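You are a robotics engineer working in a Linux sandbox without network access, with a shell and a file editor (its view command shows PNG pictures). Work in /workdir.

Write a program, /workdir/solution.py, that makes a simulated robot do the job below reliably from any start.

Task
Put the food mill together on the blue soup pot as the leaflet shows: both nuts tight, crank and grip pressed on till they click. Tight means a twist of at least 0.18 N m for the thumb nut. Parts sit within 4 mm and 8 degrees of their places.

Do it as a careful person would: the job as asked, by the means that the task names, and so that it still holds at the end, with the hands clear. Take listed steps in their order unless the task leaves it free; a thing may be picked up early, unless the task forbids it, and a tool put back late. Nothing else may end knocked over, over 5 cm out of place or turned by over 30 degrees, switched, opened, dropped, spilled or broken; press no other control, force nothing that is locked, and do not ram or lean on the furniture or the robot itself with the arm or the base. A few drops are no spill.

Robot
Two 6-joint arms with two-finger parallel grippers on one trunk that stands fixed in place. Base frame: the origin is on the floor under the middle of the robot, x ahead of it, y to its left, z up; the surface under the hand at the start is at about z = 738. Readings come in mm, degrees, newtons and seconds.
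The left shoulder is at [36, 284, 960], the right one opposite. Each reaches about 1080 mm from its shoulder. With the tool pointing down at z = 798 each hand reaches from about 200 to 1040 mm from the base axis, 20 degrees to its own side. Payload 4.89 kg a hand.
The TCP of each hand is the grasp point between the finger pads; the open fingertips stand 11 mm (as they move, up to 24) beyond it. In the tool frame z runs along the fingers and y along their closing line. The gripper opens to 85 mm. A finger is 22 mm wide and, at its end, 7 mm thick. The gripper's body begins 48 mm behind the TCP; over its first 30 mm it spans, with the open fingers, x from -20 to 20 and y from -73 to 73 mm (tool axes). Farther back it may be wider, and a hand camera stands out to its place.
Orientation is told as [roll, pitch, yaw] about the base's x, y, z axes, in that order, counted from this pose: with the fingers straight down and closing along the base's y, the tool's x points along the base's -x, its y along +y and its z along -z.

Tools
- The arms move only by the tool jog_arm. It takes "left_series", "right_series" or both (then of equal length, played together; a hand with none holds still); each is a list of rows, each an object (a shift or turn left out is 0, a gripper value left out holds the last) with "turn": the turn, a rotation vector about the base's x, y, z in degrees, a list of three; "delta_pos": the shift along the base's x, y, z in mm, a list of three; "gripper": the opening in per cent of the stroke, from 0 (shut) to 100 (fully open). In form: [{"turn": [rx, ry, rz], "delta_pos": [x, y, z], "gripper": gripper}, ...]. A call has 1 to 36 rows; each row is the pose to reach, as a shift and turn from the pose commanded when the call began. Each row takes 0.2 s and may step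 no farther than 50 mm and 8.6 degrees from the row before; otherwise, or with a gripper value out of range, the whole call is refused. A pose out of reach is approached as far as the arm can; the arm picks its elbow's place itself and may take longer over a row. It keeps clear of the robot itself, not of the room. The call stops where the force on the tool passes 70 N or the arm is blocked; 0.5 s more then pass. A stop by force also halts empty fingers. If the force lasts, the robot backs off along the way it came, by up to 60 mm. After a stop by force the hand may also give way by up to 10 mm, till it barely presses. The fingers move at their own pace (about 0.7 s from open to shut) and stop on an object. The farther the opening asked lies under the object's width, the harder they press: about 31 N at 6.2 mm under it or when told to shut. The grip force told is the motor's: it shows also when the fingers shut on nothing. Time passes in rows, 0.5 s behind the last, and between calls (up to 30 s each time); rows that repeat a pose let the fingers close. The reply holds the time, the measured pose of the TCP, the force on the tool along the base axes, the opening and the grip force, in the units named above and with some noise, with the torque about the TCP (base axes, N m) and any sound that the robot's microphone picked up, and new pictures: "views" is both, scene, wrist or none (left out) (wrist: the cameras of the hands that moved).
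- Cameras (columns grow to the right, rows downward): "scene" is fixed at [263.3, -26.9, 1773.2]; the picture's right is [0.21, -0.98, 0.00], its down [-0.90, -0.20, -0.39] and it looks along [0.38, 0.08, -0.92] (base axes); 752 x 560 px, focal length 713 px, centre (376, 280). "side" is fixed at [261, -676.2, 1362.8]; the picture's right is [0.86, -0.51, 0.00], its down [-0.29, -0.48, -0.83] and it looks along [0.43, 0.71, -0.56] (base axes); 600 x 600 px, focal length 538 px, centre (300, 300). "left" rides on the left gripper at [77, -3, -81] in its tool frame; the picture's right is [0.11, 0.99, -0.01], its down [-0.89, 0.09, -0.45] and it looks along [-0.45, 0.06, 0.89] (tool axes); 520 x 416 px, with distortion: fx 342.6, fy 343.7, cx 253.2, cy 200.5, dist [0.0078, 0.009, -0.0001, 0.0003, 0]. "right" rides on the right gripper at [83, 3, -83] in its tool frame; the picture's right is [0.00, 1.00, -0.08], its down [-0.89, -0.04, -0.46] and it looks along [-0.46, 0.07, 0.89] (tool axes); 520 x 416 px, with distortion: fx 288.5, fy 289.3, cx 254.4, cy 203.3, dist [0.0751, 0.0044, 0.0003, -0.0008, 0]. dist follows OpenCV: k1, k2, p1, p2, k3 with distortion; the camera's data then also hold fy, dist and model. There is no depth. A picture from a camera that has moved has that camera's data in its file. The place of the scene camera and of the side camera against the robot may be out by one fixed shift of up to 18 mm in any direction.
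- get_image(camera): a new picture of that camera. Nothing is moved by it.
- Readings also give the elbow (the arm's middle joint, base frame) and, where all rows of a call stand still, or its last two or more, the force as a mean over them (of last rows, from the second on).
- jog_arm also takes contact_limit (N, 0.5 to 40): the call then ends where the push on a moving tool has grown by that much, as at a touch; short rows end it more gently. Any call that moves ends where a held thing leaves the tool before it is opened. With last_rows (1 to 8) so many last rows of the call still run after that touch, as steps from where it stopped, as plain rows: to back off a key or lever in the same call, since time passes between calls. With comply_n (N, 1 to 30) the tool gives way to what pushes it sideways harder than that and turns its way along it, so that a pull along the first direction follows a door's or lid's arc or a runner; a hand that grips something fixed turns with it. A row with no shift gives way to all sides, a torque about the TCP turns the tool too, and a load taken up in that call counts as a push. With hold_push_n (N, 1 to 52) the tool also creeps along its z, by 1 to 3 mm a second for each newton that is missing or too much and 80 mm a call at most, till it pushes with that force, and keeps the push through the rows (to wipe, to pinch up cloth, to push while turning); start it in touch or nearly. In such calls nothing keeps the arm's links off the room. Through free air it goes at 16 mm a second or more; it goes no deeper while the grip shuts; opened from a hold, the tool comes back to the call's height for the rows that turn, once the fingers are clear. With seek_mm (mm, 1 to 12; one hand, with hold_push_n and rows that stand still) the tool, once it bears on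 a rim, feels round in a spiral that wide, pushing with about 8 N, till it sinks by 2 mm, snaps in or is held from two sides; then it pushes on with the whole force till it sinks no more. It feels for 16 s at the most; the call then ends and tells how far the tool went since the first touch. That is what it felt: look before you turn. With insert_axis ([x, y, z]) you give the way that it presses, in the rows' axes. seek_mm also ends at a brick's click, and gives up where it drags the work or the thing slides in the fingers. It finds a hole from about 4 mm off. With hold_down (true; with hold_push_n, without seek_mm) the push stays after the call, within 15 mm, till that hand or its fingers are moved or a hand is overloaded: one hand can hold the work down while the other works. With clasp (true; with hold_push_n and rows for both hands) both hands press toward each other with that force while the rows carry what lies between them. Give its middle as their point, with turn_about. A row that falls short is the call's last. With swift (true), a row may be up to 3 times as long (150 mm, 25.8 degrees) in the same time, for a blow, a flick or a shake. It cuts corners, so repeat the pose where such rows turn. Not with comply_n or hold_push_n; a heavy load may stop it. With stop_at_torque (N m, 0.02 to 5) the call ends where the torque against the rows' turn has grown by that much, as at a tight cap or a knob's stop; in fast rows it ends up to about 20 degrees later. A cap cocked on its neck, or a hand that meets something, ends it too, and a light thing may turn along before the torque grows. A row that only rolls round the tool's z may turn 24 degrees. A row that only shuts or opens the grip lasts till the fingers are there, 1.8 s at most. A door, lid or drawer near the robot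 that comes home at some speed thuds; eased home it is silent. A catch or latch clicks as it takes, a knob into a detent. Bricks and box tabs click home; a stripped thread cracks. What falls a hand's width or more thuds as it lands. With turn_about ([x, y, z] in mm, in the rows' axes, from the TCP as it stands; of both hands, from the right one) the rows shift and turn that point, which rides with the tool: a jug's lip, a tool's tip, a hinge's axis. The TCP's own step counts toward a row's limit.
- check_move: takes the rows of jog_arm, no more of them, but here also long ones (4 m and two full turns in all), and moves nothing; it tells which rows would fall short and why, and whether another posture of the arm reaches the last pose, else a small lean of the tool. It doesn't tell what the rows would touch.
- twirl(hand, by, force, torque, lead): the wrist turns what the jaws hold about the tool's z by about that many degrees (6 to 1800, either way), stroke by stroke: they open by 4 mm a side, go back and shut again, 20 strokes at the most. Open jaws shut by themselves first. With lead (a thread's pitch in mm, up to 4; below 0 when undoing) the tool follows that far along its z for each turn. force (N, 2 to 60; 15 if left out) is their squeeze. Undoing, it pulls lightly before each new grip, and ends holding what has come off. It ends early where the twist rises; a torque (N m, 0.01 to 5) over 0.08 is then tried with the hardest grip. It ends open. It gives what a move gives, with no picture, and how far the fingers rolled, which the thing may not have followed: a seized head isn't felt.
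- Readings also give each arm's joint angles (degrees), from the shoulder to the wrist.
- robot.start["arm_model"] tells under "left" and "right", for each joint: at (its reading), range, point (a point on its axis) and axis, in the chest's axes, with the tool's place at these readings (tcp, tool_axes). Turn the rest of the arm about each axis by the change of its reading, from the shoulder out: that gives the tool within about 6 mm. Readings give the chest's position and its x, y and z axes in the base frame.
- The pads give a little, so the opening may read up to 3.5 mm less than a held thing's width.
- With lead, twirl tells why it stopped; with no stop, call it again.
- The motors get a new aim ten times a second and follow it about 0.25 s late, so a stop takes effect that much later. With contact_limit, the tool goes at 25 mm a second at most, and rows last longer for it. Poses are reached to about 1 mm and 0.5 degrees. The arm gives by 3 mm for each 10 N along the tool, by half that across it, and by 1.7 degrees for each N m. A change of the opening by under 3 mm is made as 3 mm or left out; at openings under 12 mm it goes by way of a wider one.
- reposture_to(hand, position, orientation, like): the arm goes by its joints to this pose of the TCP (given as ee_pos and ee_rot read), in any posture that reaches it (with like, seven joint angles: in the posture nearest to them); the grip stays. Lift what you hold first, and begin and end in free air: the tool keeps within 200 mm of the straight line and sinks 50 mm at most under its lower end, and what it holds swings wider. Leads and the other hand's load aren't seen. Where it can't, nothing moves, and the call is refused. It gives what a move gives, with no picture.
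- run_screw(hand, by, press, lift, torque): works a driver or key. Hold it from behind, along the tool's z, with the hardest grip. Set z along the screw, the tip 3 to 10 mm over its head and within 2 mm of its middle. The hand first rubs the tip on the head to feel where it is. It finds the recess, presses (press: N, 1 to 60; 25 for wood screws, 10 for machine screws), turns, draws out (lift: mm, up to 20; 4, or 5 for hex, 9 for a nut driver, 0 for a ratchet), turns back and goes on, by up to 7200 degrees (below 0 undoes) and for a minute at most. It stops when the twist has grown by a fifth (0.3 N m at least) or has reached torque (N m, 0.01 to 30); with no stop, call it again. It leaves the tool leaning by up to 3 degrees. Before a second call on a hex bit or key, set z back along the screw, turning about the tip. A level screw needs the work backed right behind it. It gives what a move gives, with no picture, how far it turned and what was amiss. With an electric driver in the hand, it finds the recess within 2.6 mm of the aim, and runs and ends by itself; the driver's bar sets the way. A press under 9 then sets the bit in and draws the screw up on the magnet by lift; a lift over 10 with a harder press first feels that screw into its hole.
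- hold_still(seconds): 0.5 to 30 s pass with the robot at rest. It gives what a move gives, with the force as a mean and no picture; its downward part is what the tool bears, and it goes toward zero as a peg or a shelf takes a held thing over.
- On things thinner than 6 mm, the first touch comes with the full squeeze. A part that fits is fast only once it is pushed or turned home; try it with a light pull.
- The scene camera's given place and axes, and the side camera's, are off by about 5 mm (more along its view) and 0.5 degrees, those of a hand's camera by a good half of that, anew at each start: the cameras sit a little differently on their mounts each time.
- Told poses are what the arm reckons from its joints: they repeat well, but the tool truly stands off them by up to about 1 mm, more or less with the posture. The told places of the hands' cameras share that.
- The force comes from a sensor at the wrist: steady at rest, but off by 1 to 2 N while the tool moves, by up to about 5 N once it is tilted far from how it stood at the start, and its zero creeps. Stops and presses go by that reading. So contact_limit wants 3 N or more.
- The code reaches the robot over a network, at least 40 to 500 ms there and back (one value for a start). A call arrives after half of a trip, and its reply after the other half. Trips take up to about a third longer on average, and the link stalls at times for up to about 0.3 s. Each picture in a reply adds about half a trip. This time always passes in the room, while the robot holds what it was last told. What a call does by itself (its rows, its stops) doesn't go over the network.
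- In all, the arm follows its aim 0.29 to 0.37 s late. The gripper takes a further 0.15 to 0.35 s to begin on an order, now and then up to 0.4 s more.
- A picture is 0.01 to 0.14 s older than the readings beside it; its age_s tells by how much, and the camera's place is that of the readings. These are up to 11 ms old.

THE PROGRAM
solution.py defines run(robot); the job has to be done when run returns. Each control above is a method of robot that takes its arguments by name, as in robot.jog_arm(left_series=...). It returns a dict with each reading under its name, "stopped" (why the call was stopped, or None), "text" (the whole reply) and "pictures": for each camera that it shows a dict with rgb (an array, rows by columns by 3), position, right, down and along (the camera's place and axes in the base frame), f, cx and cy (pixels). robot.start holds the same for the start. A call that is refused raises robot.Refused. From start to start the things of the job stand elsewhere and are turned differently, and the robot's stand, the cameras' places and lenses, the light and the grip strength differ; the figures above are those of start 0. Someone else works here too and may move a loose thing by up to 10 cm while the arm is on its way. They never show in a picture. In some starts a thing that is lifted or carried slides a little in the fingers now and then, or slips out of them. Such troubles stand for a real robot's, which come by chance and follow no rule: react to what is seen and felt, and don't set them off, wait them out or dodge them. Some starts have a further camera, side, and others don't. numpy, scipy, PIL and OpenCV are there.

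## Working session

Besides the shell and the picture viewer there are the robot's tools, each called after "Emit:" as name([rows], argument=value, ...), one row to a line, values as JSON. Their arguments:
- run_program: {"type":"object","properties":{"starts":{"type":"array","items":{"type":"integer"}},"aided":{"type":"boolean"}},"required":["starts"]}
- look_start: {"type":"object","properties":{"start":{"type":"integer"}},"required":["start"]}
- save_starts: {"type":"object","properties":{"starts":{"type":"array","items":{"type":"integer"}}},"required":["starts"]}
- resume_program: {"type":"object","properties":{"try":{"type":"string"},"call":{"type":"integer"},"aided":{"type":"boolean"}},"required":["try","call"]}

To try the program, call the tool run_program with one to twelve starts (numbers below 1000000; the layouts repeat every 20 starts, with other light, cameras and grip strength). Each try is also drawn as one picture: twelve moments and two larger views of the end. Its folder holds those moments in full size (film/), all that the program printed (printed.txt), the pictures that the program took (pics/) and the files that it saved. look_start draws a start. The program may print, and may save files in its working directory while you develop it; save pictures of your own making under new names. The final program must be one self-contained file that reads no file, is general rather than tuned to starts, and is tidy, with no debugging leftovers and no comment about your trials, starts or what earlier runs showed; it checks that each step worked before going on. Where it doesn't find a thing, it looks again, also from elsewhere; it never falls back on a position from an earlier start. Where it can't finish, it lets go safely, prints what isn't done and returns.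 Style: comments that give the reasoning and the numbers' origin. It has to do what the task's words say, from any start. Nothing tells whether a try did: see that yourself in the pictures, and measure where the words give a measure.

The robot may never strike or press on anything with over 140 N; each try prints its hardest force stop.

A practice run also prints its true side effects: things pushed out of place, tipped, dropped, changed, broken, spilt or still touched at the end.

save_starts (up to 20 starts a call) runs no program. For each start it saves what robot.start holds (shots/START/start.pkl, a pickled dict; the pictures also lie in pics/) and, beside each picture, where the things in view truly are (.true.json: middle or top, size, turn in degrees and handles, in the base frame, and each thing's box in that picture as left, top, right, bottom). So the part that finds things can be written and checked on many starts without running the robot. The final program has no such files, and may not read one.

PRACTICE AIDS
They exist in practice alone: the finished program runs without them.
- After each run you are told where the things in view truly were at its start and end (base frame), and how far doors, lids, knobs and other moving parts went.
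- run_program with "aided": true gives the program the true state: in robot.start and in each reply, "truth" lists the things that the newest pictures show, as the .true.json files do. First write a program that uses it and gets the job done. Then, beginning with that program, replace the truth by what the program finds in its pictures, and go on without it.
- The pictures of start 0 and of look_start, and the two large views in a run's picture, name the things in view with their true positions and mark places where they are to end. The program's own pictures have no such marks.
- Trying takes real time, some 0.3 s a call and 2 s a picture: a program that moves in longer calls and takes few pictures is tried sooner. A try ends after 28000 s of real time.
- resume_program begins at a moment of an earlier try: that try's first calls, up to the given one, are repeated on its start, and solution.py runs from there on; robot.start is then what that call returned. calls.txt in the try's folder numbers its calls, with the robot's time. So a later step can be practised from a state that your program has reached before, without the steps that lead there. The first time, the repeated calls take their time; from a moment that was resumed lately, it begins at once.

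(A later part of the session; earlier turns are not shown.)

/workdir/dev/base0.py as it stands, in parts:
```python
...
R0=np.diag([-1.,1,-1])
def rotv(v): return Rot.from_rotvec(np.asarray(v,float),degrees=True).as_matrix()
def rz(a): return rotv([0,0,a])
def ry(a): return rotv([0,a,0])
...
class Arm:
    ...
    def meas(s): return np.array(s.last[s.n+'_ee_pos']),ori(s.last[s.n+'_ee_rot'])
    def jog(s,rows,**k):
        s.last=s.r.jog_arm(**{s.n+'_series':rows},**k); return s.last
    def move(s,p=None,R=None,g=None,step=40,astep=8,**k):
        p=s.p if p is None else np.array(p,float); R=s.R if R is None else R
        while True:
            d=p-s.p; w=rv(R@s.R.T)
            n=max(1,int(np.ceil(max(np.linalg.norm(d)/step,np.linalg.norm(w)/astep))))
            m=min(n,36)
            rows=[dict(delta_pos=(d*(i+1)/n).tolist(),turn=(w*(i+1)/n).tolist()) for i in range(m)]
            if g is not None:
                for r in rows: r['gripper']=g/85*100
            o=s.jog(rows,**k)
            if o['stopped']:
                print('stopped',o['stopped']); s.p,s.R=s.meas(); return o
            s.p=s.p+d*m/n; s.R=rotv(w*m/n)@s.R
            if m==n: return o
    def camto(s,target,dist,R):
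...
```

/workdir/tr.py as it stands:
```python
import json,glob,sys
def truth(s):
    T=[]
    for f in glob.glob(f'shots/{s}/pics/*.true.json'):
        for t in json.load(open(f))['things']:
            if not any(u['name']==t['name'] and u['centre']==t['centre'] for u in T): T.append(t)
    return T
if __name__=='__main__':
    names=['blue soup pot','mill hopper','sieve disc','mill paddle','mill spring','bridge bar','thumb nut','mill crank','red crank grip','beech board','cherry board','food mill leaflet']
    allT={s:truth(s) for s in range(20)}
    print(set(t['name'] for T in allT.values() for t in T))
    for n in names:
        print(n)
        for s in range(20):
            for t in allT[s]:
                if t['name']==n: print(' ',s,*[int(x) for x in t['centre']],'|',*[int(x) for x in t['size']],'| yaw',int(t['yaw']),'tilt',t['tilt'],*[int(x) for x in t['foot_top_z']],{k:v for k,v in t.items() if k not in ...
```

Emit:
run_program(starts=[0], aided=true)

```text
start 0: the program ran to its end; ended at 20 s after 21 calls; force stops 0; side effects: none; picture: runs/002_start0/film.png
truly, at the start (base frame, mm): blue soup pot middle [696.0, 70.0, 773.0], turned -76.0 degrees; mill hopper middle [782.0, 299.0, 784.0], turned -59.0 degrees; sieve disc middle [761.0, -155.0, 758.0], turned 48.0 degrees; mill paddle middle [817.0, -295.0, 788.0], turned -127.0 degrees; mill spring middle [604.0, 324.0, 761.0], turned 63.0 degrees; bridge bar middle [648.0, -174.0, 753.0], turned 99.0 degrees; thumb nut middle [681.0, -345.0, 747.0], turned 98.0 degrees; thumb nut middle [726.0, -263.0, 755.0], turned -77.0 degrees; mill crank middle [549.0, -176.0, 760.0], turned 7.0 degrees; red crank grip middle [662.0, 420.0, 761.0], turned 169.0 degrees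; beech board middle [737.0, 300.0, 743.0], turned -103.0 degrees; cherry board middle [688.0, -208.0, 743.0], turned -94.0 degrees; food mill leaflet middle [974.0, 5.0, 861.0], turned -94.0 degrees
truly, at the end (base frame, mm): blue soup pot middle [696.0, 70.0, 773.0], turned -76.0 degrees; mill hopper middle [782.0, 299.0, 784.0], turned -59.0 degrees; sieve disc middle [761.0, -155.0, 758.0], turned 48.0 degrees; mill paddle middle [817.0, -295.0, 788.0], turned -127.0 degrees; mill spring middle [604.0, 324.0, 761.0], turned 63.0 degrees; bridge bar middle [648.0, -174.0, 753.0], turned 99.0 degrees; thumb nut middle [681.0, -345.0, 747.0], turned 98.0 degrees; thumb nut middle [726.0, -263.0, 755.0], turned -77.0 degrees; mill crank middle [549.0, -176.0, 760.0], turned 7.0 degrees; red crank grip middle [662.0, 420.0, 761.0], turned 169.0 degrees; food mill leaflet middle [974.0, 5.0, 861.0], turned -94.0 degrees; cherry board middle [688.0, -208.0, 743.0], turned -94.0 degrees; beech board middle [737.0, 300.0, 743.0], turned -103.0 degrees
 [748.0, 762.0]}, {'name': 'mill crank', 'centre': [549.0, -176.0, 760.0], 'size': [72.0, 22.0, 23.0], 'yaw': 7.0, 'tilt': 0, 'foot_top_z': [748.0, 771.0]}, {'name': 'red crank grip', 'centre': [662.0, 420.0, 761.0], 'size': [26.0, 26.0, 37.0], 'yaw': 169.0, 'tilt': 83, 'foot_top_z': [745.0, 776.0]}, {'name': 'beech board', 'centre': [737.0, 300.0, 743.0], 'size': [254.0, 296.0, 10.0], 'yaw': -103.0, 'tilt': 0, 'foot_top_z': [738.0, 748.0]}, {'name': 'cherry board', 'centre': [688.0, -208.0, 743.0], 'size': [254.0, 296.0, 10.0], 'yaw': -94.0, 'tilt': 0, 'foot_top_z': [738.0, 748.0]}, {'name': 'food mill leaflet', 'centre': [974.0, 5.0, 861.0], 'size': [390.0, 179.0, 246.0], 'yaw': -94.0, 'tilt': 0, 'foot_top_z': [738.0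, 984.0]}]
['Refused', '__class__', '__copy__', '__deepcopy__', '__delattr__', '__dict__', '__dir__', '__doc__', '__eq__', '__firstlineno__', '__format__', '__ge__', '__getattr__', '__getattribute__', '__getstate__', '__gt__', '__hash__', '__init__', '__init_subclass__', '__le__', '__lt__', '__module__', '__ne__', '__new__', '__reduce__', '__reduce_ex__', '__repr__', '__setattr__', '__sizeof__', '__static_attributes__', '__str__', '__subclasshook__', '__weakref__', '_answer', '_n', 'start']
time_s: 2.2
left_ee_pos: [781.7, -12.8, 1029.5]
left_ee_rot: [0.1, -30.1, -0.2]
left_ft_force: [-0.9, -1.0, 0.0]
left_torque: [0.13, -0.13, 0.08]
left_width: 85.2
left_finger_force: 0.1
left_joint angles: [25.4, 37.9, 0.0, 67.4, 132.9, 102.4, 22.1]
left_elbow: [293.0, 302.0, 1295.1]
right_ee_pos: [629.6, -270.0, 1076.0]
right_ee_rot: [0.0, 0.0, -0.1]
right_ft_force: [0.0, -0.2, 0.3]
right_torque: [0.04, 0.0, 0.01]
right_width: 85.2
right_finger_force: 0.1
right_joint angles: [1.6, 11.7, 0.0, 86.8, 98.5, 90.0, 1.7]
right_elbow: [146.0, -411.1, 1376.0]
left joints allow a turn about the tool's z of: [190.0, -150.0]
chest position: [0.0, 0.0, 959.9]
chest axes: [[1.0, -0.0001, 0.0], [0.0001, 1.0, 0.0], [0.0, 0.0, 1.0]]
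[ 782.21137633  -12.493      1029.72042113] [ 781.7  -12.8 1029.5]
dict_keys(['stopped', 'text', 'time_s', 'left_ee_pos', 'left_ee_rot', 'left_ft_force', 'left_torque', 'left_width', 'left_finger_force', 'left_joint angles', 'left_elbow', 'right_ee_pos', 'right_ee_rot', 'right_ft_force', 'right_torque', 'right_width', 'right_finger_force', 'right_joint angles', 'right_elbow', "left joints allow a turn about the tool's z of", 'chest position', 'chest axes', 'truth', 'pictures'])
dict_keys(['stopped', 'text', 'taken', 'truth', 'pictures']) taken
```

```bash
cd /workdir; ls runs/002_start0 runs/002_start0/pics; cat runs/002_start0/calls.txt | cut -c1-200 | head -5; cat > mont.py <<'E'
import sys,glob
from PIL import Image, ImageDraw
def mont(files,out,cols=3,rot=True,scale=1.0,crop=None):
    ims=[Image.open(f).convert('RGB') for f in files]
    if crop: ims=[i.crop(crop) for i in ims]
    if rot: ims=[i.rotate(180) if ('left' in f or 'right' in f) else i for i,f in zip(ims,files)]
    ims=[i.resize((int(i.width*scale),int(i.height*scale)),Image.BICUBIC) for i in ims]
    w=max(i.width for i in ims);h=max(i.height for i in ims)
    W=Image.new('RGB',(w*cols,h*((len(ims)+cols-1)//cols)))
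    for k,(i,f) in enumerate(zip(ims,files)):
        ImageDraw.Draw(i).text((3,3),f.split('/')[-1][:-4],fill=(255,255,0))
        W.paste(i,((k%cols)*w,(k//cols)*h))
    W.save(out)
if __name__=='__main__':
    import argparse
    a=argparse.ArgumentParser();a.add_argument('f',nargs='+');a.add_argument('-o',default='/tmp/m.png');a.add_argument('-c',type=int,default=3);a.add_argument('-s',type=float,default=1);a.add_argument('-n',action='store_true');a.add_argument('--crop',type=int,nargs=4)
    a=a.parse_args();mont(a.f,a.o,a.c,not a.n,a.s,a.crop)
E
python3 mont.py $(ls runs/002_start0/pics/*left.png | tail -9)
```

```text
runs/002_start0:
calls.txt
film
film.png
pics
printed.txt
solution.py

runs/002_start0/pics:
000_left.json
000_left.png
000_right.json
000_right.png
000_scene.json
000_scene.png
000_side.json
000_side.png
002_left.json
002_left.png
004_left.json
004_left.png
007_left.json
007_left.png
009_left.json
009_left.png
011_left.json
011_left.png
014_left.json
014_left.png
016_left.json
016_left.png
018_left.json
018_left.png
021_left.json
021_left.png
023_left.json
023_left.png
024_scene.json
024_scene.png
1 2.2 s jog_arm
2 2.4 s get_image
3 4.2 s jog_arm
4 4.3 s get_image
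5 6.0 s jog_arm
```

View /tmp/m.png

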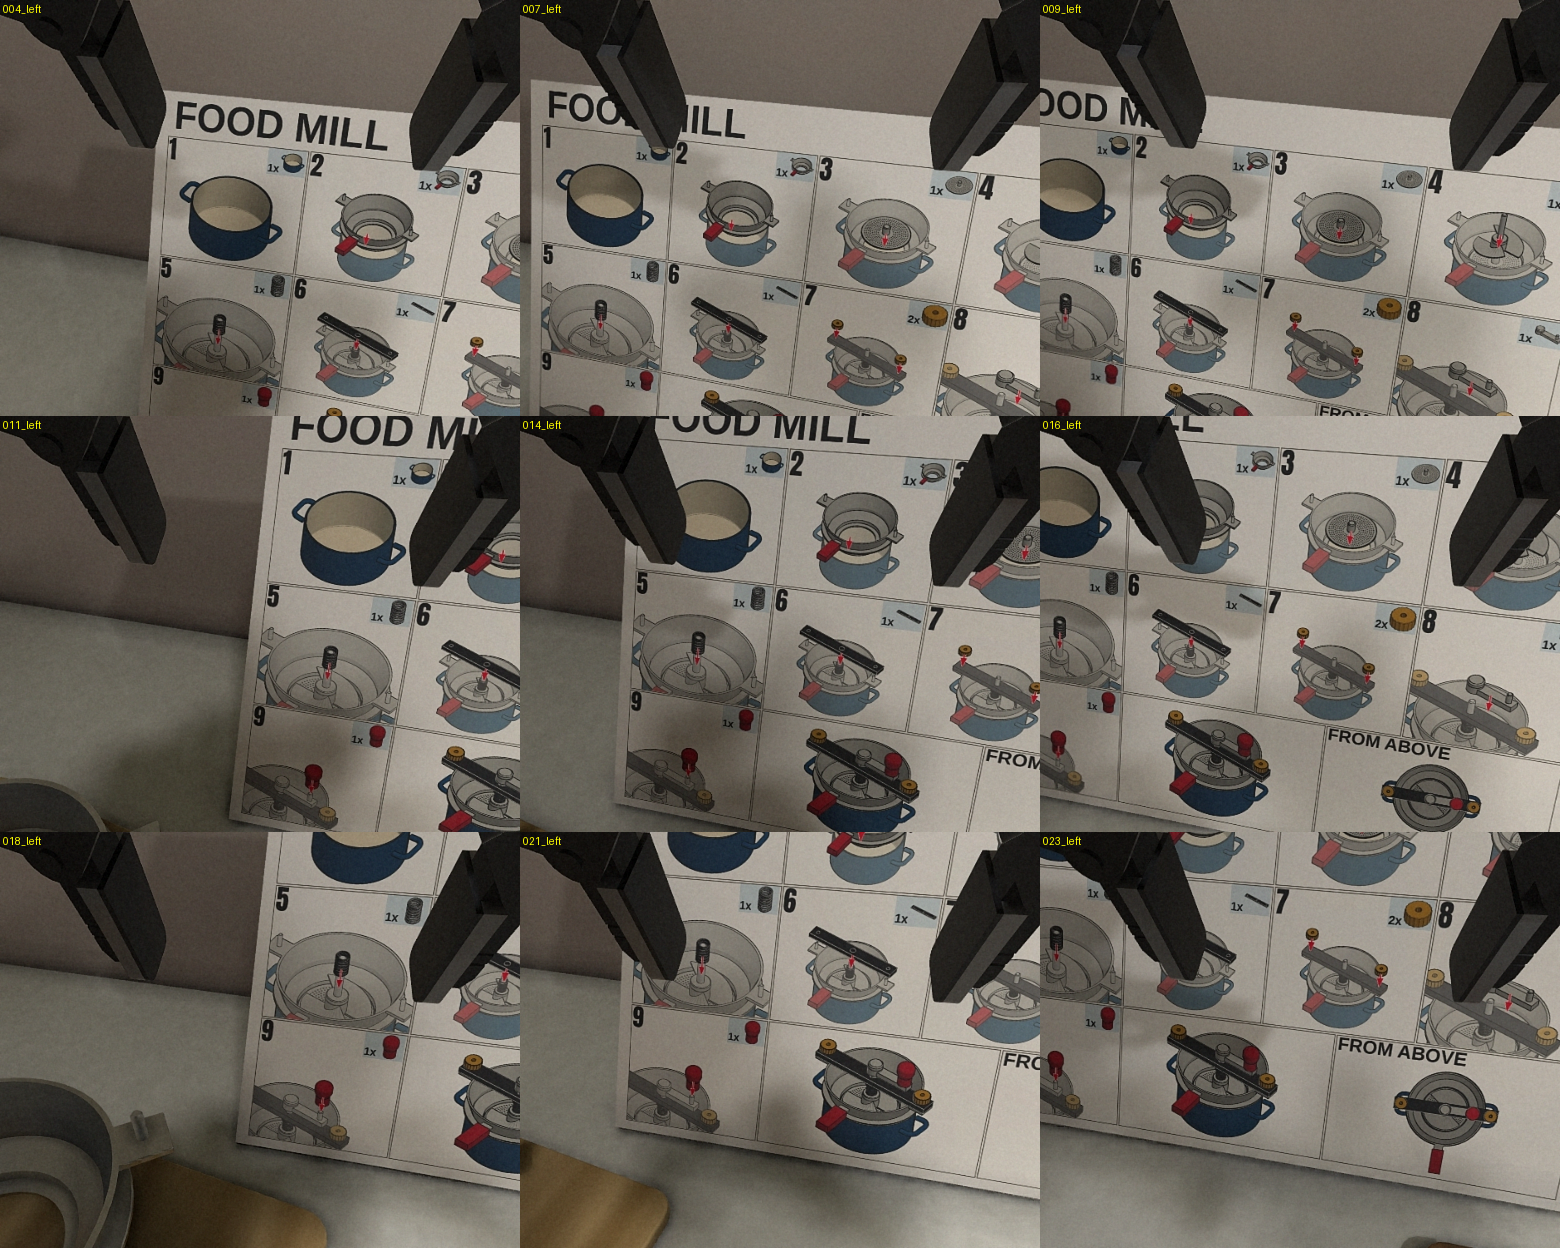

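```bash
cd /workdir; cat dev/base0.py - > solution.py <<'E'
def run(robot):
    L=Arm(robot,'left');R=Arm(robot,'right')
    T=robot.start['truth']
    if isinstance(T,dict): T=T['things']
    R.move([450,-600,1075])
    log=[]
    for t in T:
        n=t['name']
        if 'board' in n or 'leaf' in n: continue
        c=np.array(t['centre']); big=max(t['size'])
        d=max(135,big*1.15)
        if n=='mill paddle': d=165
        for pitch,yaw in ((15,0),(-15,0),(-35,0)):
            L.move([L.p[0],L.p[1],max(L.p[2],900)])
            Rr=rz(yaw)@ry(pitch)@R0
            p=c-(Rr@L.cR[:,2])*d-Rr@L.cp
            L.move([p[0],p[1],max(p[2],900)],Rr)
            L.move(p)
            pic=L.pic(); log.append((n,pic))
    pickle.dump(log,open('log.pkl','wb'))
E
```

```text
(no output)
```

Emit:
run_program(starts=[0], aided=true)

```text
start 0: the program ran to its end; ended at 142 s after 121 calls; force stops 0; side effects: none; picture: runs/003_start0/film.png
truly, at the start (base frame, mm): blue soup pot middle [696.0, 70.0, 773.0], turned -76.0 degrees; mill hopper middle [782.0, 299.0, 784.0], turned -59.0 degrees; sieve disc middle [761.0, -155.0, 758.0], turned 48.0 degrees; mill paddle middle [817.0, -295.0, 788.0], turned -127.0 degrees; mill spring middle [604.0, 324.0, 761.0], turned 63.0 degrees; bridge bar middle [648.0, -174.0, 753.0], turned 99.0 degrees; thumb nut middle [681.0, -345.0, 747.0], turned 98.0 degrees; thumb nut middle [726.0, -263.0, 755.0], turned -77.0 degrees; mill crank middle [549.0, -176.0, 760.0], turned 7.0 degrees; red crank grip middle [662.0, 420.0, 761.0], turned 169.0 degrees; beech board middle [737.0, 300.0, 743.0], turned -103.0 degrees; cherry board middle [688.0, -208.0, 743.0], turned -94.0 degrees; food mill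 leaflet middle [974.0, 5.0, 861.0], turned -94.0 degrees
truly, at the end (base frame, mm): blue soup pot middle [696.0, 70.0, 773.0], turned -76.0 degrees; mill hopper middle [782.0, 299.0, 784.0], turned -59.0 degrees; sieve disc middle [761.0, -155.0, 758.0], turned 48.0 degrees; mill paddle middle [817.0, -295.0, 788.0], turned -127.0 degrees; mill spring middle [604.0, 324.0, 761.0], turned 63.0 degrees; bridge bar middle [648.0, -174.0, 753.0], turned 99.0 degrees; thumb nut middle [681.0, -345.0, 747.0], turned 98.0 degrees; thumb nut middle [726.0, -263.0, 755.0], turned -77.0 degrees; mill crank middle [549.0, -176.0, 760.0], turned 7.0 degrees; red crank grip middle [662.0, 420.0, 761.0], turned 169.0 degrees; beech board middle [737.0, 300.0, 743.0], turned -103.0 degrees
```

```bash
cd /workdir; ls runs/003_start0; python3 - <<'E'
import pickle,numpy as np,cv2
from PIL import Image
log=pickle.load(open('runs/003_start0/log.pkl','rb'))
print([n for n,_ in log][::3])
def g(i,crop=None,s=1):
    im=log[i][1]['rgb'][::-1,::-1]
    if crop: 
        cx,cy=520-253,416-200
        im=im[cy-crop[1]:cy+crop[1],cx-crop[0]:cx+crop[0]]
    im=(255*(im/255.)**0.7).astype(np.uint8)
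    return cv2.resize(im,(520,416),interpolation=cv2.INTER_CUBIC)
Image.fromarray(np.vstack([np.hstack([g(3*k+j,c) for j in range(3)]) for k,c in ((0,None),(1,None),(2,(150,120)))])).save('/tmp/a.png')
Image.fromarray(np.vstack([np.hstack([g(3*k+j,c) for j in range(3)]) for k,c in ((3,(150,120)),(4,(65,52)),(5,(180,144)))])).save('/tmp/b.png')
Image.fromarray(np.vstack([np.hstack([g(3*k+j,c) for j in range(3)]) for k,c in ((7,(65,52)),(8,(130,104)),(9,(80,64)))])).save('/tmp/c.png')
E
```

```text
calls.txt
film
film.png
log.pkl
pics
printed.txt
solution.py
['blue soup pot', 'mill hopper', 'sieve disc', 'mill paddle', 'mill spring', 'bridge bar', 'thumb nut', 'thumb nut', 'mill crank', 'red crank grip']
```

View /tmp/a.png

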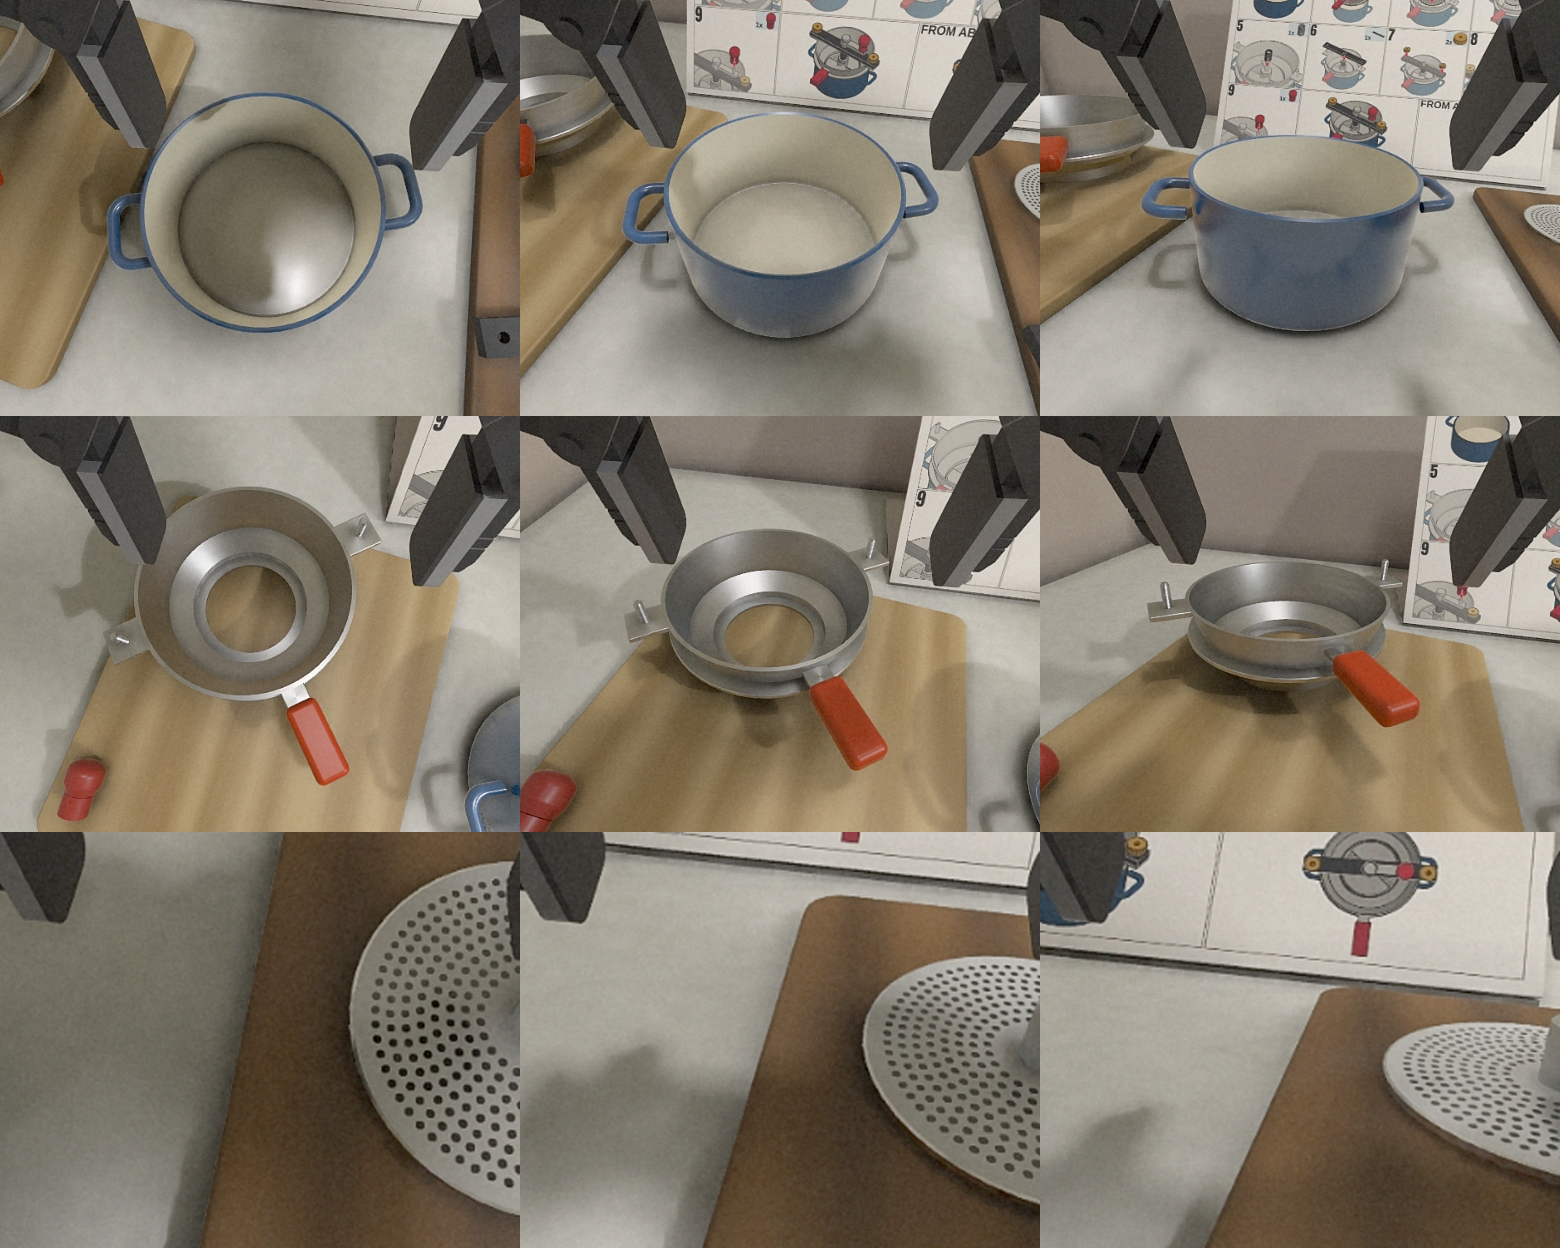

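View /tmp/b.png

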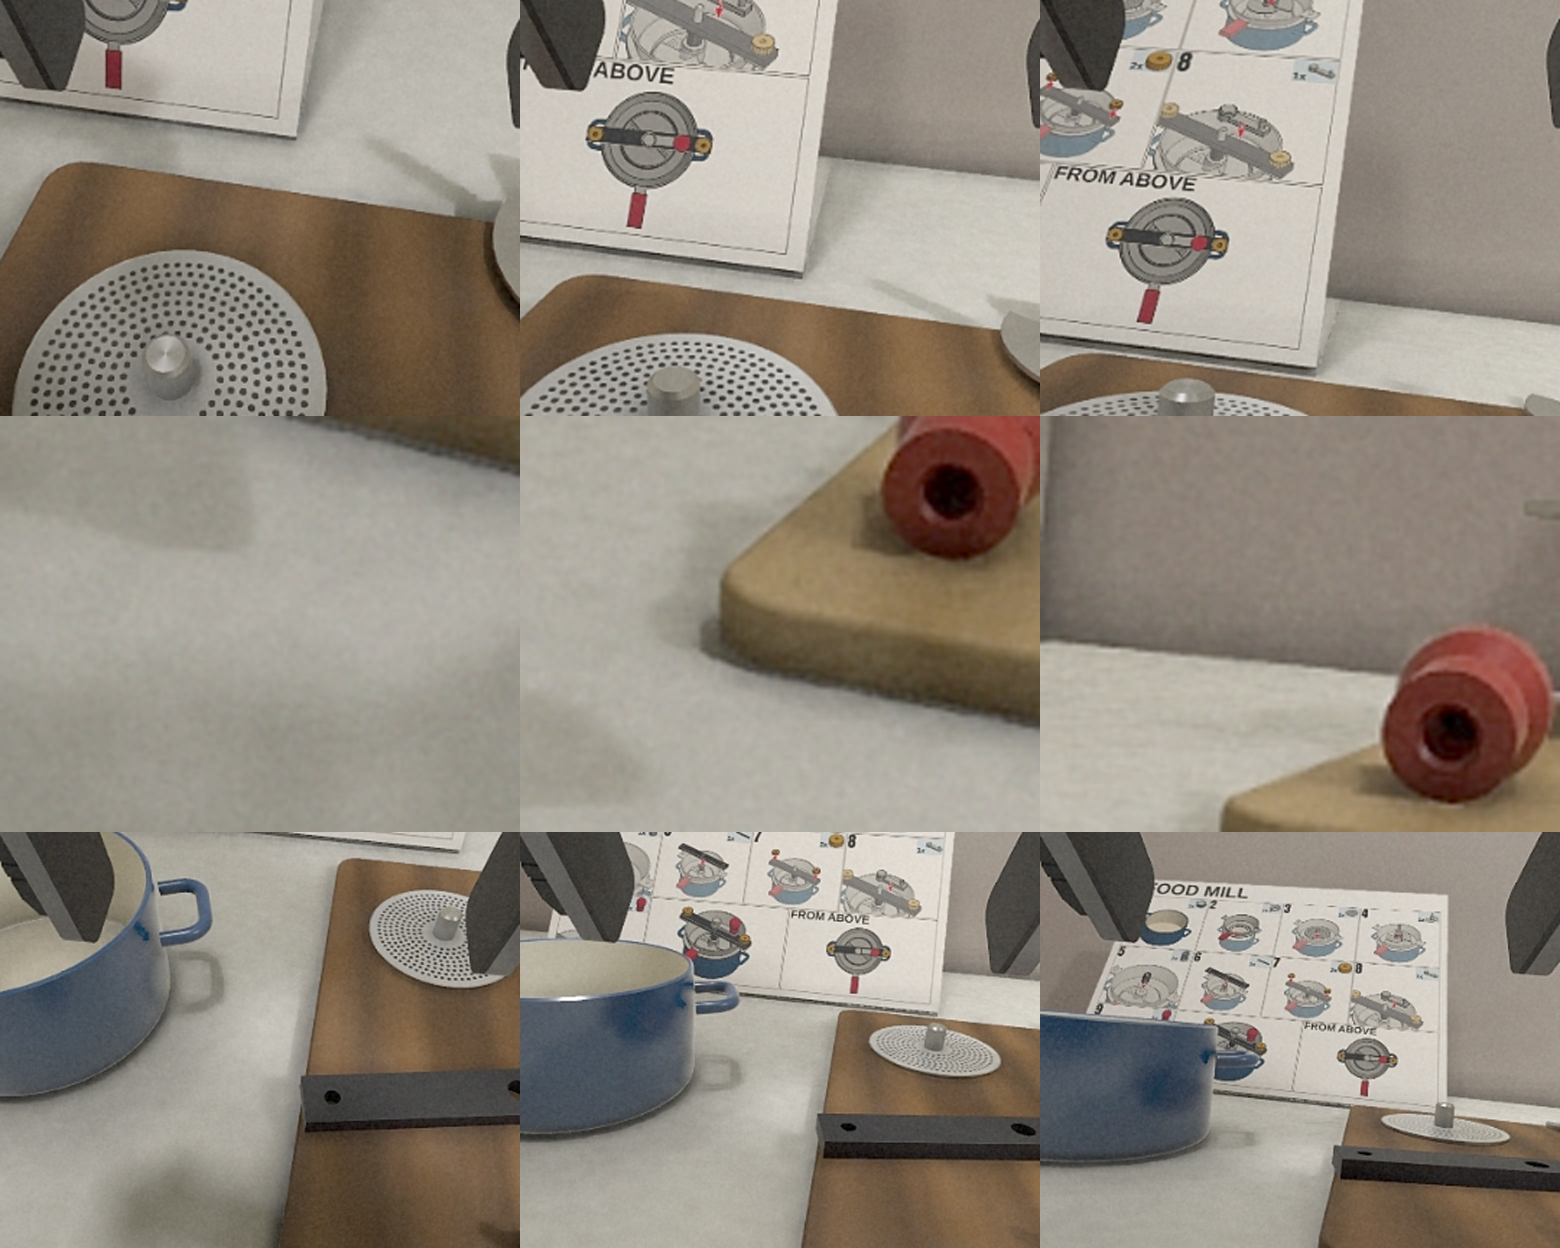

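View /tmp/c.png

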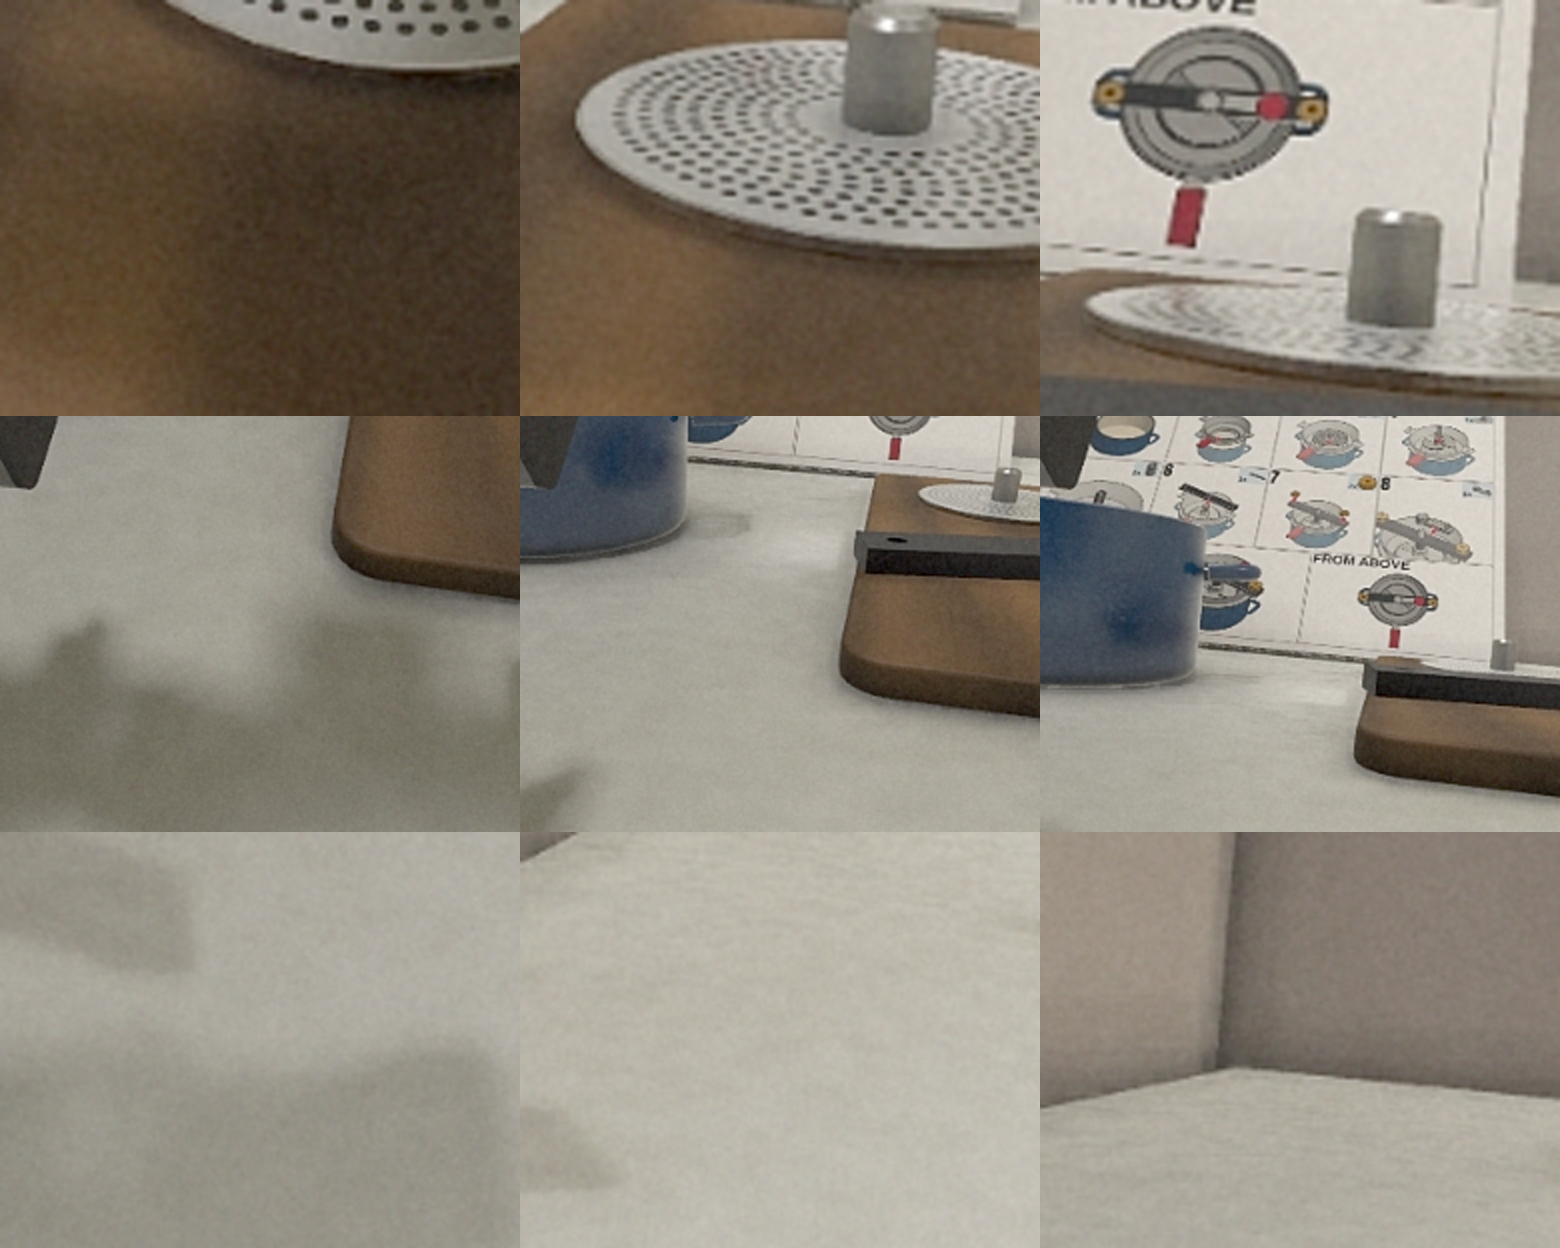

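Emit:
save_starts(starts=[20,21,22,23,24,25,26,27,28,29,30,31,32,33,34,35,36,37,38,39])

```text
shots/20: start.pkl, pics/000_scene.true.json, pics/000_right.true.json, pics/000_left.true.json, pics/000_side.true.json
shots/21: start.pkl, pics/000_scene.true.json, pics/000_right.true.json, pics/000_left.true.json, pics/000_side.true.json
shots/22: start.pkl, pics/000_scene.true.json, pics/000_right.true.json, pics/000_left.true.json, pics/000_side.true.json
shots/23: start.pkl, pics/000_scene.true.json, pics/000_right.true.json, pics/000_left.true.json, pics/000_side.true.json
shots/24: start.pkl, pics/000_scene.true.json, pics/000_right.true.json, pics/000_left.true.json, pics/000_side.true.json
shots/25: start.pkl, pics/000_scene.true.json, pics/000_right.true.json, pics/000_left.true.json, pics/000_side.true.json
shots/26: start.pkl, pics/000_scene.true.json, pics/000_right.true.json, pics/000_left.true.json, pics/000_side.true.json
shots/27: start.pkl, pics/000_scene.true.json, pics/000_right.true.json, pics/000_left.true.json, pics/000_side.true.json
shots/28: start.pkl, pics/000_scene.true.json, pics/000_right.true.json, pics/000_left.true.json, pics/000_side.true.json
shots/29: start.pkl, pics/000_scene.true.json, pics/000_right.true.json, pics/000_left.true.json, pics/000_side.true.json
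shots/30: start.pkl, pics/000_scene.true.json, pics/000_right.true.json, pics/000_left.true.json, pics/000_side.true.json
shots/31: start.pkl, pics/000_scene.true.json, pics/000_right.true.json, pics/000_left.true.json, pics/000_side.true.json
shots/32: start.pkl, pics/000_scene.true.json, pics/000_right.true.json, pics/000_left.true.json, pics/000_side.true.json
shots/33: start.pkl, pics/000_scene.true.json, pics/000_right.true.json, pics/000_left.true.json, pics/000_side.true.json
shots/34: start.pkl, pics/000_scene.true.json, pics/000_right.true.json, pics/000_left.true.json, pics/000_side.true.json
shots/35: start.pkl, pics/000_scene.true.json, pics/000_right.true.json, pics/000_left.true.json, pics/000_side.true.json
shots/36: start.pkl, pics/000_scene.true.json, pics/000_right.true.json, pics/000_left.true.json, pics/000_side.true.json
shots/37: start.pkl, pics/000_scene.true.json, pics/000_right.true.json, pics/000_left.true.json, pics/000_side.true.json
shots/38: start.pkl, pics/000_scene.true.json, pics/000_right.true.json, pics/000_left.true.json, pics/000_side.true.json
shots/39: start.pkl, pics/000_scene.true.json, pics/000_right.true.json, pics/000_left.true.json, pics/000_side.true.json
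```

```bash
cd /workdir; python3 - <<'E'
import pickle,numpy as np
from tr import truth
log=pickle.load(open('runs/003_start0/log.pkl','rb'))
for n,p in log[5:8]: print(n,p['position'],p['position']+135*p['along'])
for s in (1,21,6,26,11,31):
    print(s,'; '.join(f"{t['name'].split()[-1]} {[int(x) for x in t['centre']]} {int(t['size'][0])} y{int(t['yaw'])} t{t['tilt']}" for t in truth(s)))
for s in range(0,40):
    d=pickle.load(open(f'shots/{s}/start.pkl','rb'))
    if s in(0,1,2,3,4,5,21,22): 
        print(s,d['left_ee_pos'],d['left_ee_rot'],d['right_ee_pos'],d['right_ee_rot'],d['chest position'],list(d['pictures']))
        for h in ('left','right'):
            p=d['pictures'][h]; print('    ',h,np.round(p['position']-d[h+'_ee_pos']),p['along'],p['right'],p['f'],p['dist'][:2],p['rgb'].shape)
print([ (s,t['name'],t['tilt']) for s in range(20,40) for t in truth(s) if t['tilt']>0 and not(t['name'].startswith('red') and 80<t['tilt']<84)])
E
```

```text
mill hopper [570.2 284.1 899.6] [688.5275 292.4565 835.1645]
sieve disc [705.9 -97.7 882.4] [749.2755 -89.3165 754.8385]
sieve disc [648.7 -97.5 845.9] [750.3955 -89.616  757.4615]
1 pot [805, 35, 786] 215 y-153 t0; hopper [863, 388, 796] 212 y110 t0; disc [947, -153, 767] 97 y151 t0; paddle [1054, -338, 791] 90 y44 t2; spring [713, 381, 771] 18 y-103 t0; bar [835, -324, 762] 214 y91 t0; nut [917, -385, 755] 27 y-150 t0; nut [757, -377, 755] 27 y70 t0; crank [797, -169, 769] 79 y-42 t0; grip [783, 229, 770] 28 y-23 t81; board [878, -210, 752] 256 y-91 t0; board [857, 274, 752] 256 y-81 t0
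21 pot [805, 35, 786] 215 y-153 t0; hopper [863, 388, 796] 212 y110 t0; disc [947, -153, 767] 97 y151 t0; paddle [1054, -338, 791] 90 y44 t2; spring [713, 381, 771] 18 y-103 t0; bar [835, -324, 762] 214 y91 t0; nut [917, -385, 755] 27 y-150 t0; nut [757, -377, 755] 27 y70 t0; crank [797, -169, 769] 79 y-42 t0; grip [783, 229, 770] 28 y-23 t81; board [878, -210, 752] 256 y-91 t0; board [857, 274, 752] 256 y-81 t0
6 pot [612, 69, 770] 212 y-178 t0; hopper [794, -165, 782] 209 y177 t0; disc [808, 378, 754] 95 y-106 t0; paddle [595, 491, 786] 88 y106 t0; spring [594, -148, 757] 18 y174 t0; bar [709, 478, 748] 211 y-129 t0; nut [694, 347, 751] 27 y39 t0; nut [686, -331, 751] 27 y-3 t0; crank [611, -272, 756] 78 y15 t0; grip [513, 355, 746] 28 y-65 t81; board [693, 374, 738] 250 y89 t0; board [718, -228, 738] 250 y-103 t0; leaflet [976, 148, 856] 392 y-84 t0
26 pot [612, 69, 770] 212 y-178 t0; hopper [794, -165, 782] 209 y177 t0; disc [808, 378, 754] 95 y-106 t0; paddle [595, 491, 786] 88 y106 t0; spring [594, -148, 757] 18 y174 t0; bar [709, 478, 748] 211 y-129 t0; nut [694, 347, 751] 27 y39 t0; nut [686, -331, 751] 27 y-3 t0; crank [611, -272, 756] 78 y15 t0; grip [513, 355, 746] 28 y-65 t81; board [718, -228, 738] 250 y-103 t0; board [693, 374, 738] 250 y89 t0
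11 pot [774, 76, 776] 219 y164 t0; hopper [859, 358, 787] 216 y-138 t0; disc [862, -86, 758] 98 y-93 t0; paddle [905, -290, 791] 92 y-97 t0; spring [693, 333, 761] 19 y-119 t0; bar [799, -208, 752] 218 y-160 t0; nut [760, -311, 755] 28 y49 t0; nut [631, -249, 750] 28 y-92 t53; crank [658, -140, 760] 80 y117 t0; grip [676, 469, 751] 29 y172 t81; board [775, -178, 742] 271 y-85 t0; board [819, 348, 742] 271 y-110 t0
31 pot [774, 76, 776] 219 y164 t0; hopper [859, 358, 787] 216 y-138 t0; disc [862, -86, 758] 98 y-93 t0; paddle [905, -290, 791] 92 y-97 t0; spring [693, 333, 761] 19 y-119 t0; bar [799, -208, 752] 218 y-160 t0; nut [760, -311, 755] 28 y49 t0; nut [631, -249, 750] 28 y-92 t53; crank [658, -140, 760] 80 y117 t0; grip [676, 469, 751] 29 y172 t81
0 [651.1, 180.7, 1034.5] [0.0, 0.0, 0.0] [629.5, -269.9, 1075.9] [0.0, 0.0, -0.1] [0.0, 0.0, 959.9] ['scene', 'right', 'left', 'side']
     left [-76.  -3.  81.] [ 0.4453  0.0621 -0.8932] [-0.1093  0.9939  0.0146] 342.6 [0.0078 0.009 ] (416, 520, 3)
     right [-83.   3.  83.] [ 0.46    0.0651 -0.8856] [0.0037 0.9972 0.0752] 288.5 [0.0751 0.0044] (416, 520, 3)
1 [534.0, 170.3, 1016.4] [0.0, 0.0, -0.1] [606.9, -319.1, 1030.0] [0.0, 0.0, -0.1] [0.0, 0.1, 960.2] ['scene', 'right', 'left', 'side']
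     left [-79.  -4.  86.] [ 0.4596 -0.0046 -0.8881] [0.0566 0.9981 0.0241] 319.6 [ 0.0167 -0.0081] (416, 520, 3)
     right [-76.   6.  83.] [ 0.3789 -0.0266 -0.925 ] [-0.017   0.9992 -0.0357] 285.6 [ 0.0518 -0.0155] (416, 520, 3)
2 [643.4, 243.4, 1092.8] [0.0, 0.0, -0.1] [679.7, -347.7, 1052.4] [0.0, 0.0, 0.0] [0.1, -0.1, 960.0] ['scene', 'right', 'left', 'side']
     left [-80.  -1.  85.] [ 0.485  -0.0302 -0.874 ] [ 0.0501  0.9987 -0.0067] 341.7 [ 0.0563 -0.007 ] (416, 520, 3)
     right [-80.  -2.  80.] [ 0.3881 -0.     -0.9216] [0.0127 0.9999 0.0053] 319.0 [ 0.0677 -0.0201] (416, 520, 3)
3 [567.9, 205.6, 1070.9] [0.0, 0.0, 0.0] [682.4, -393.9, 1067.1] [0.0, 0.1, 0.0] [-0.1, -0.1, 960.0] ['scene', 'right', 'left', 'side']
     left [-77.  -2.  80.] [ 0.4097  0.0698 -0.9095] [0.0568 0.9932 0.1018] 334.1 [ 0.0421 -0.0211] (416, 520, 3)
     right [-79.   2.  84.] [ 0.4113  0.063  -0.9093] [0.0328 0.996  0.0837] 321.6 [ 0.0058 -0.0081] (416, 520, 3)
4 [666.4, 333.2, 1013.7] [0.0, 0.0, 0.0] [700.1, -245.2, 1011.6] [0.0, 0.0, 0.1] [-0.0, -0.1, 960.2] ['scene', 'right', 'left', 'side']
     left [-84.   2.  84.] [ 0.466   0.0168 -0.8846] [0.0036 0.9998 0.0208] 356.8 [0.0385 0.0041] (416, 520, 3)
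     right [-76.   4.  84.] [ 0.4388 -0.0652 -0.8962] [-0.062   0.9928 -0.1026] 368.5 [ 0.0291 -0.0026] (416, 520, 3)
5 [674.5, 292.0, 1064.4] [0.0, 0.0, 0.0] [542.3, -142.0, 1063.6] [0.0, 0.0, 0.0] [-0.0, -0.0, 960.0] ['scene', 'right', 'left', 'side']
     left [-84.  -4.  86.] [ 0.45    0.0153 -0.8929] [0.0834 0.9948 0.0591] 312.1 [ 0.0428 -0.0173] (416, 520, 3)
     right [-84.   3.  86.] [ 0.4657 -0.0621 -0.8828] [ 0.0231  0.998  -0.0581] 316.1 [ 0.0062 -0.0021] (416, 520, 3)
21 [565.1, 232.5, 1036.9] [-0.1, 0.0, -0.1] [568.2, -240.1, 1013.7] [0.0, 0.0, 0.0] [0.1, -0.2, 960.1] ['scene', 'right', 'left', 'side']
     left [-78.   2.  80.] [ 0.3711  0.0448 -0.9275] [-0.0635  0.9978  0.0227] 297.9 [ 0.0779 -0.0235] (416, 520, 3)
     right [-80.  -4.  80.] [ 0.4163  0.0468 -0.908 ] [0.0255 0.9977 0.0632] 298.2 [ 0.0565 -0.025 ] (416, 520, 3)
22 [679.2, 341.7, 1016.4] [0.0, 0.0, 0.0] [660.4, -319.4, 1031.0] [0.0, 0.0, 0.0] [-0.0, 0.1, 960.2] ['scene', 'right', 'left', 'side']
     left [-83.  -5.  87.] [ 0.4062  0.0565 -0.9121] [0.0257 0.997  0.0731] 289.7 [ 0.081  -0.0116] (416, 520, 3)
     right [-75.  -6.  80.] [ 0.4187 -0.0602 -0.9061] [ 0.0063  0.998  -0.0633] 339.6 [ 0.0042 -0.0018] (416, 520, 3)
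[(20, 'thumb nut', 28), (21, 'mill paddle', 2), (23, 'mill paddle', 8), (25, 'bridge bar', 4), (31, 'thumb nut', 53), (32, 'bridge bar', 5), (33, 'mill paddle', 8), (33, 'mill crank', 17), (33, 'red crank grip', 75), (34, 'mill paddle', 14), (36, 'bridge bar', 4), (36, 'mill crank', 20), (38, 'mill paddle', 21), (39, 'mill paddle', 12)]
```

```bash
cd /workdir; sed -i 's/        while True:\n            d=p-s.p/XX/' dev/base0.py; python3 - <<'E'
s=open('dev/base0.py').read()
s=s.replace("            s.p=s.p+d*m/n; s.R=rotv(w*m/n)@s.R\n","            s.p,s.R=s.meas()\n")
open('dev/base0.py','w').write(s)
E
cat dev/base0.py - > solution.py <<'E'
def run(robot):
    L=Arm(robot,'left');R=Arm(robot,'right')
    T=robot.start['truth']
    log=[]
    for A,B,sg in ((L,R,1),(R,L,-1)):
      B.move([B.p[0],B.p[1],1000],R0);B.move([450,-500*sg,1075],R0)
      for t in T:
        n=t['name']
        if 'board' in n or 'leaf' in n: continue
        c=np.array(t['centre']); big=max(t['size'])
        if c[1]*sg<0: continue
        d=max(135,big*1.15)
        if n=='mill paddle': d=165
        views=[(c,d,15,0),(c,d,-15,0),(c,d,-40,0)]
        if n=='mill paddle': views+=[(c+[0,0,35],125,p,y) for p,y in ((20,0),(-20,-30),(-30,30))]
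        if n=='mill crank': views+=[(c,125,p,y) for p,y in ((-20,-40),(-38,-40),(-30,30))]
        if n=='mill hopper': views+=[(c,210,p,y) for p,y in ((-55,20),(-55,-30),(-30,60))]
        for c,d,pitch,yaw in views:
            A.move([A.p[0],A.p[1],max(A.p[2],900)])
            Rr=rz(yaw)@ry(pitch)@R0
            p=c-(Rr@A.cR[:,2])*d-Rr@A.cp
            A.move([p[0],p[1],max(p[2],900)],Rr)
            A.move(p,Rr); e=A.p-p
            A.jog([{}]); e2=A.meas()[0]-p
            pic=A.pic(); log.append((n,pic)); print(len(log)-1,n,e.round(1),e2.round(1))
    pickle.dump(log,open('log.pkl','wb'))
E
```

```text
(no output)
```

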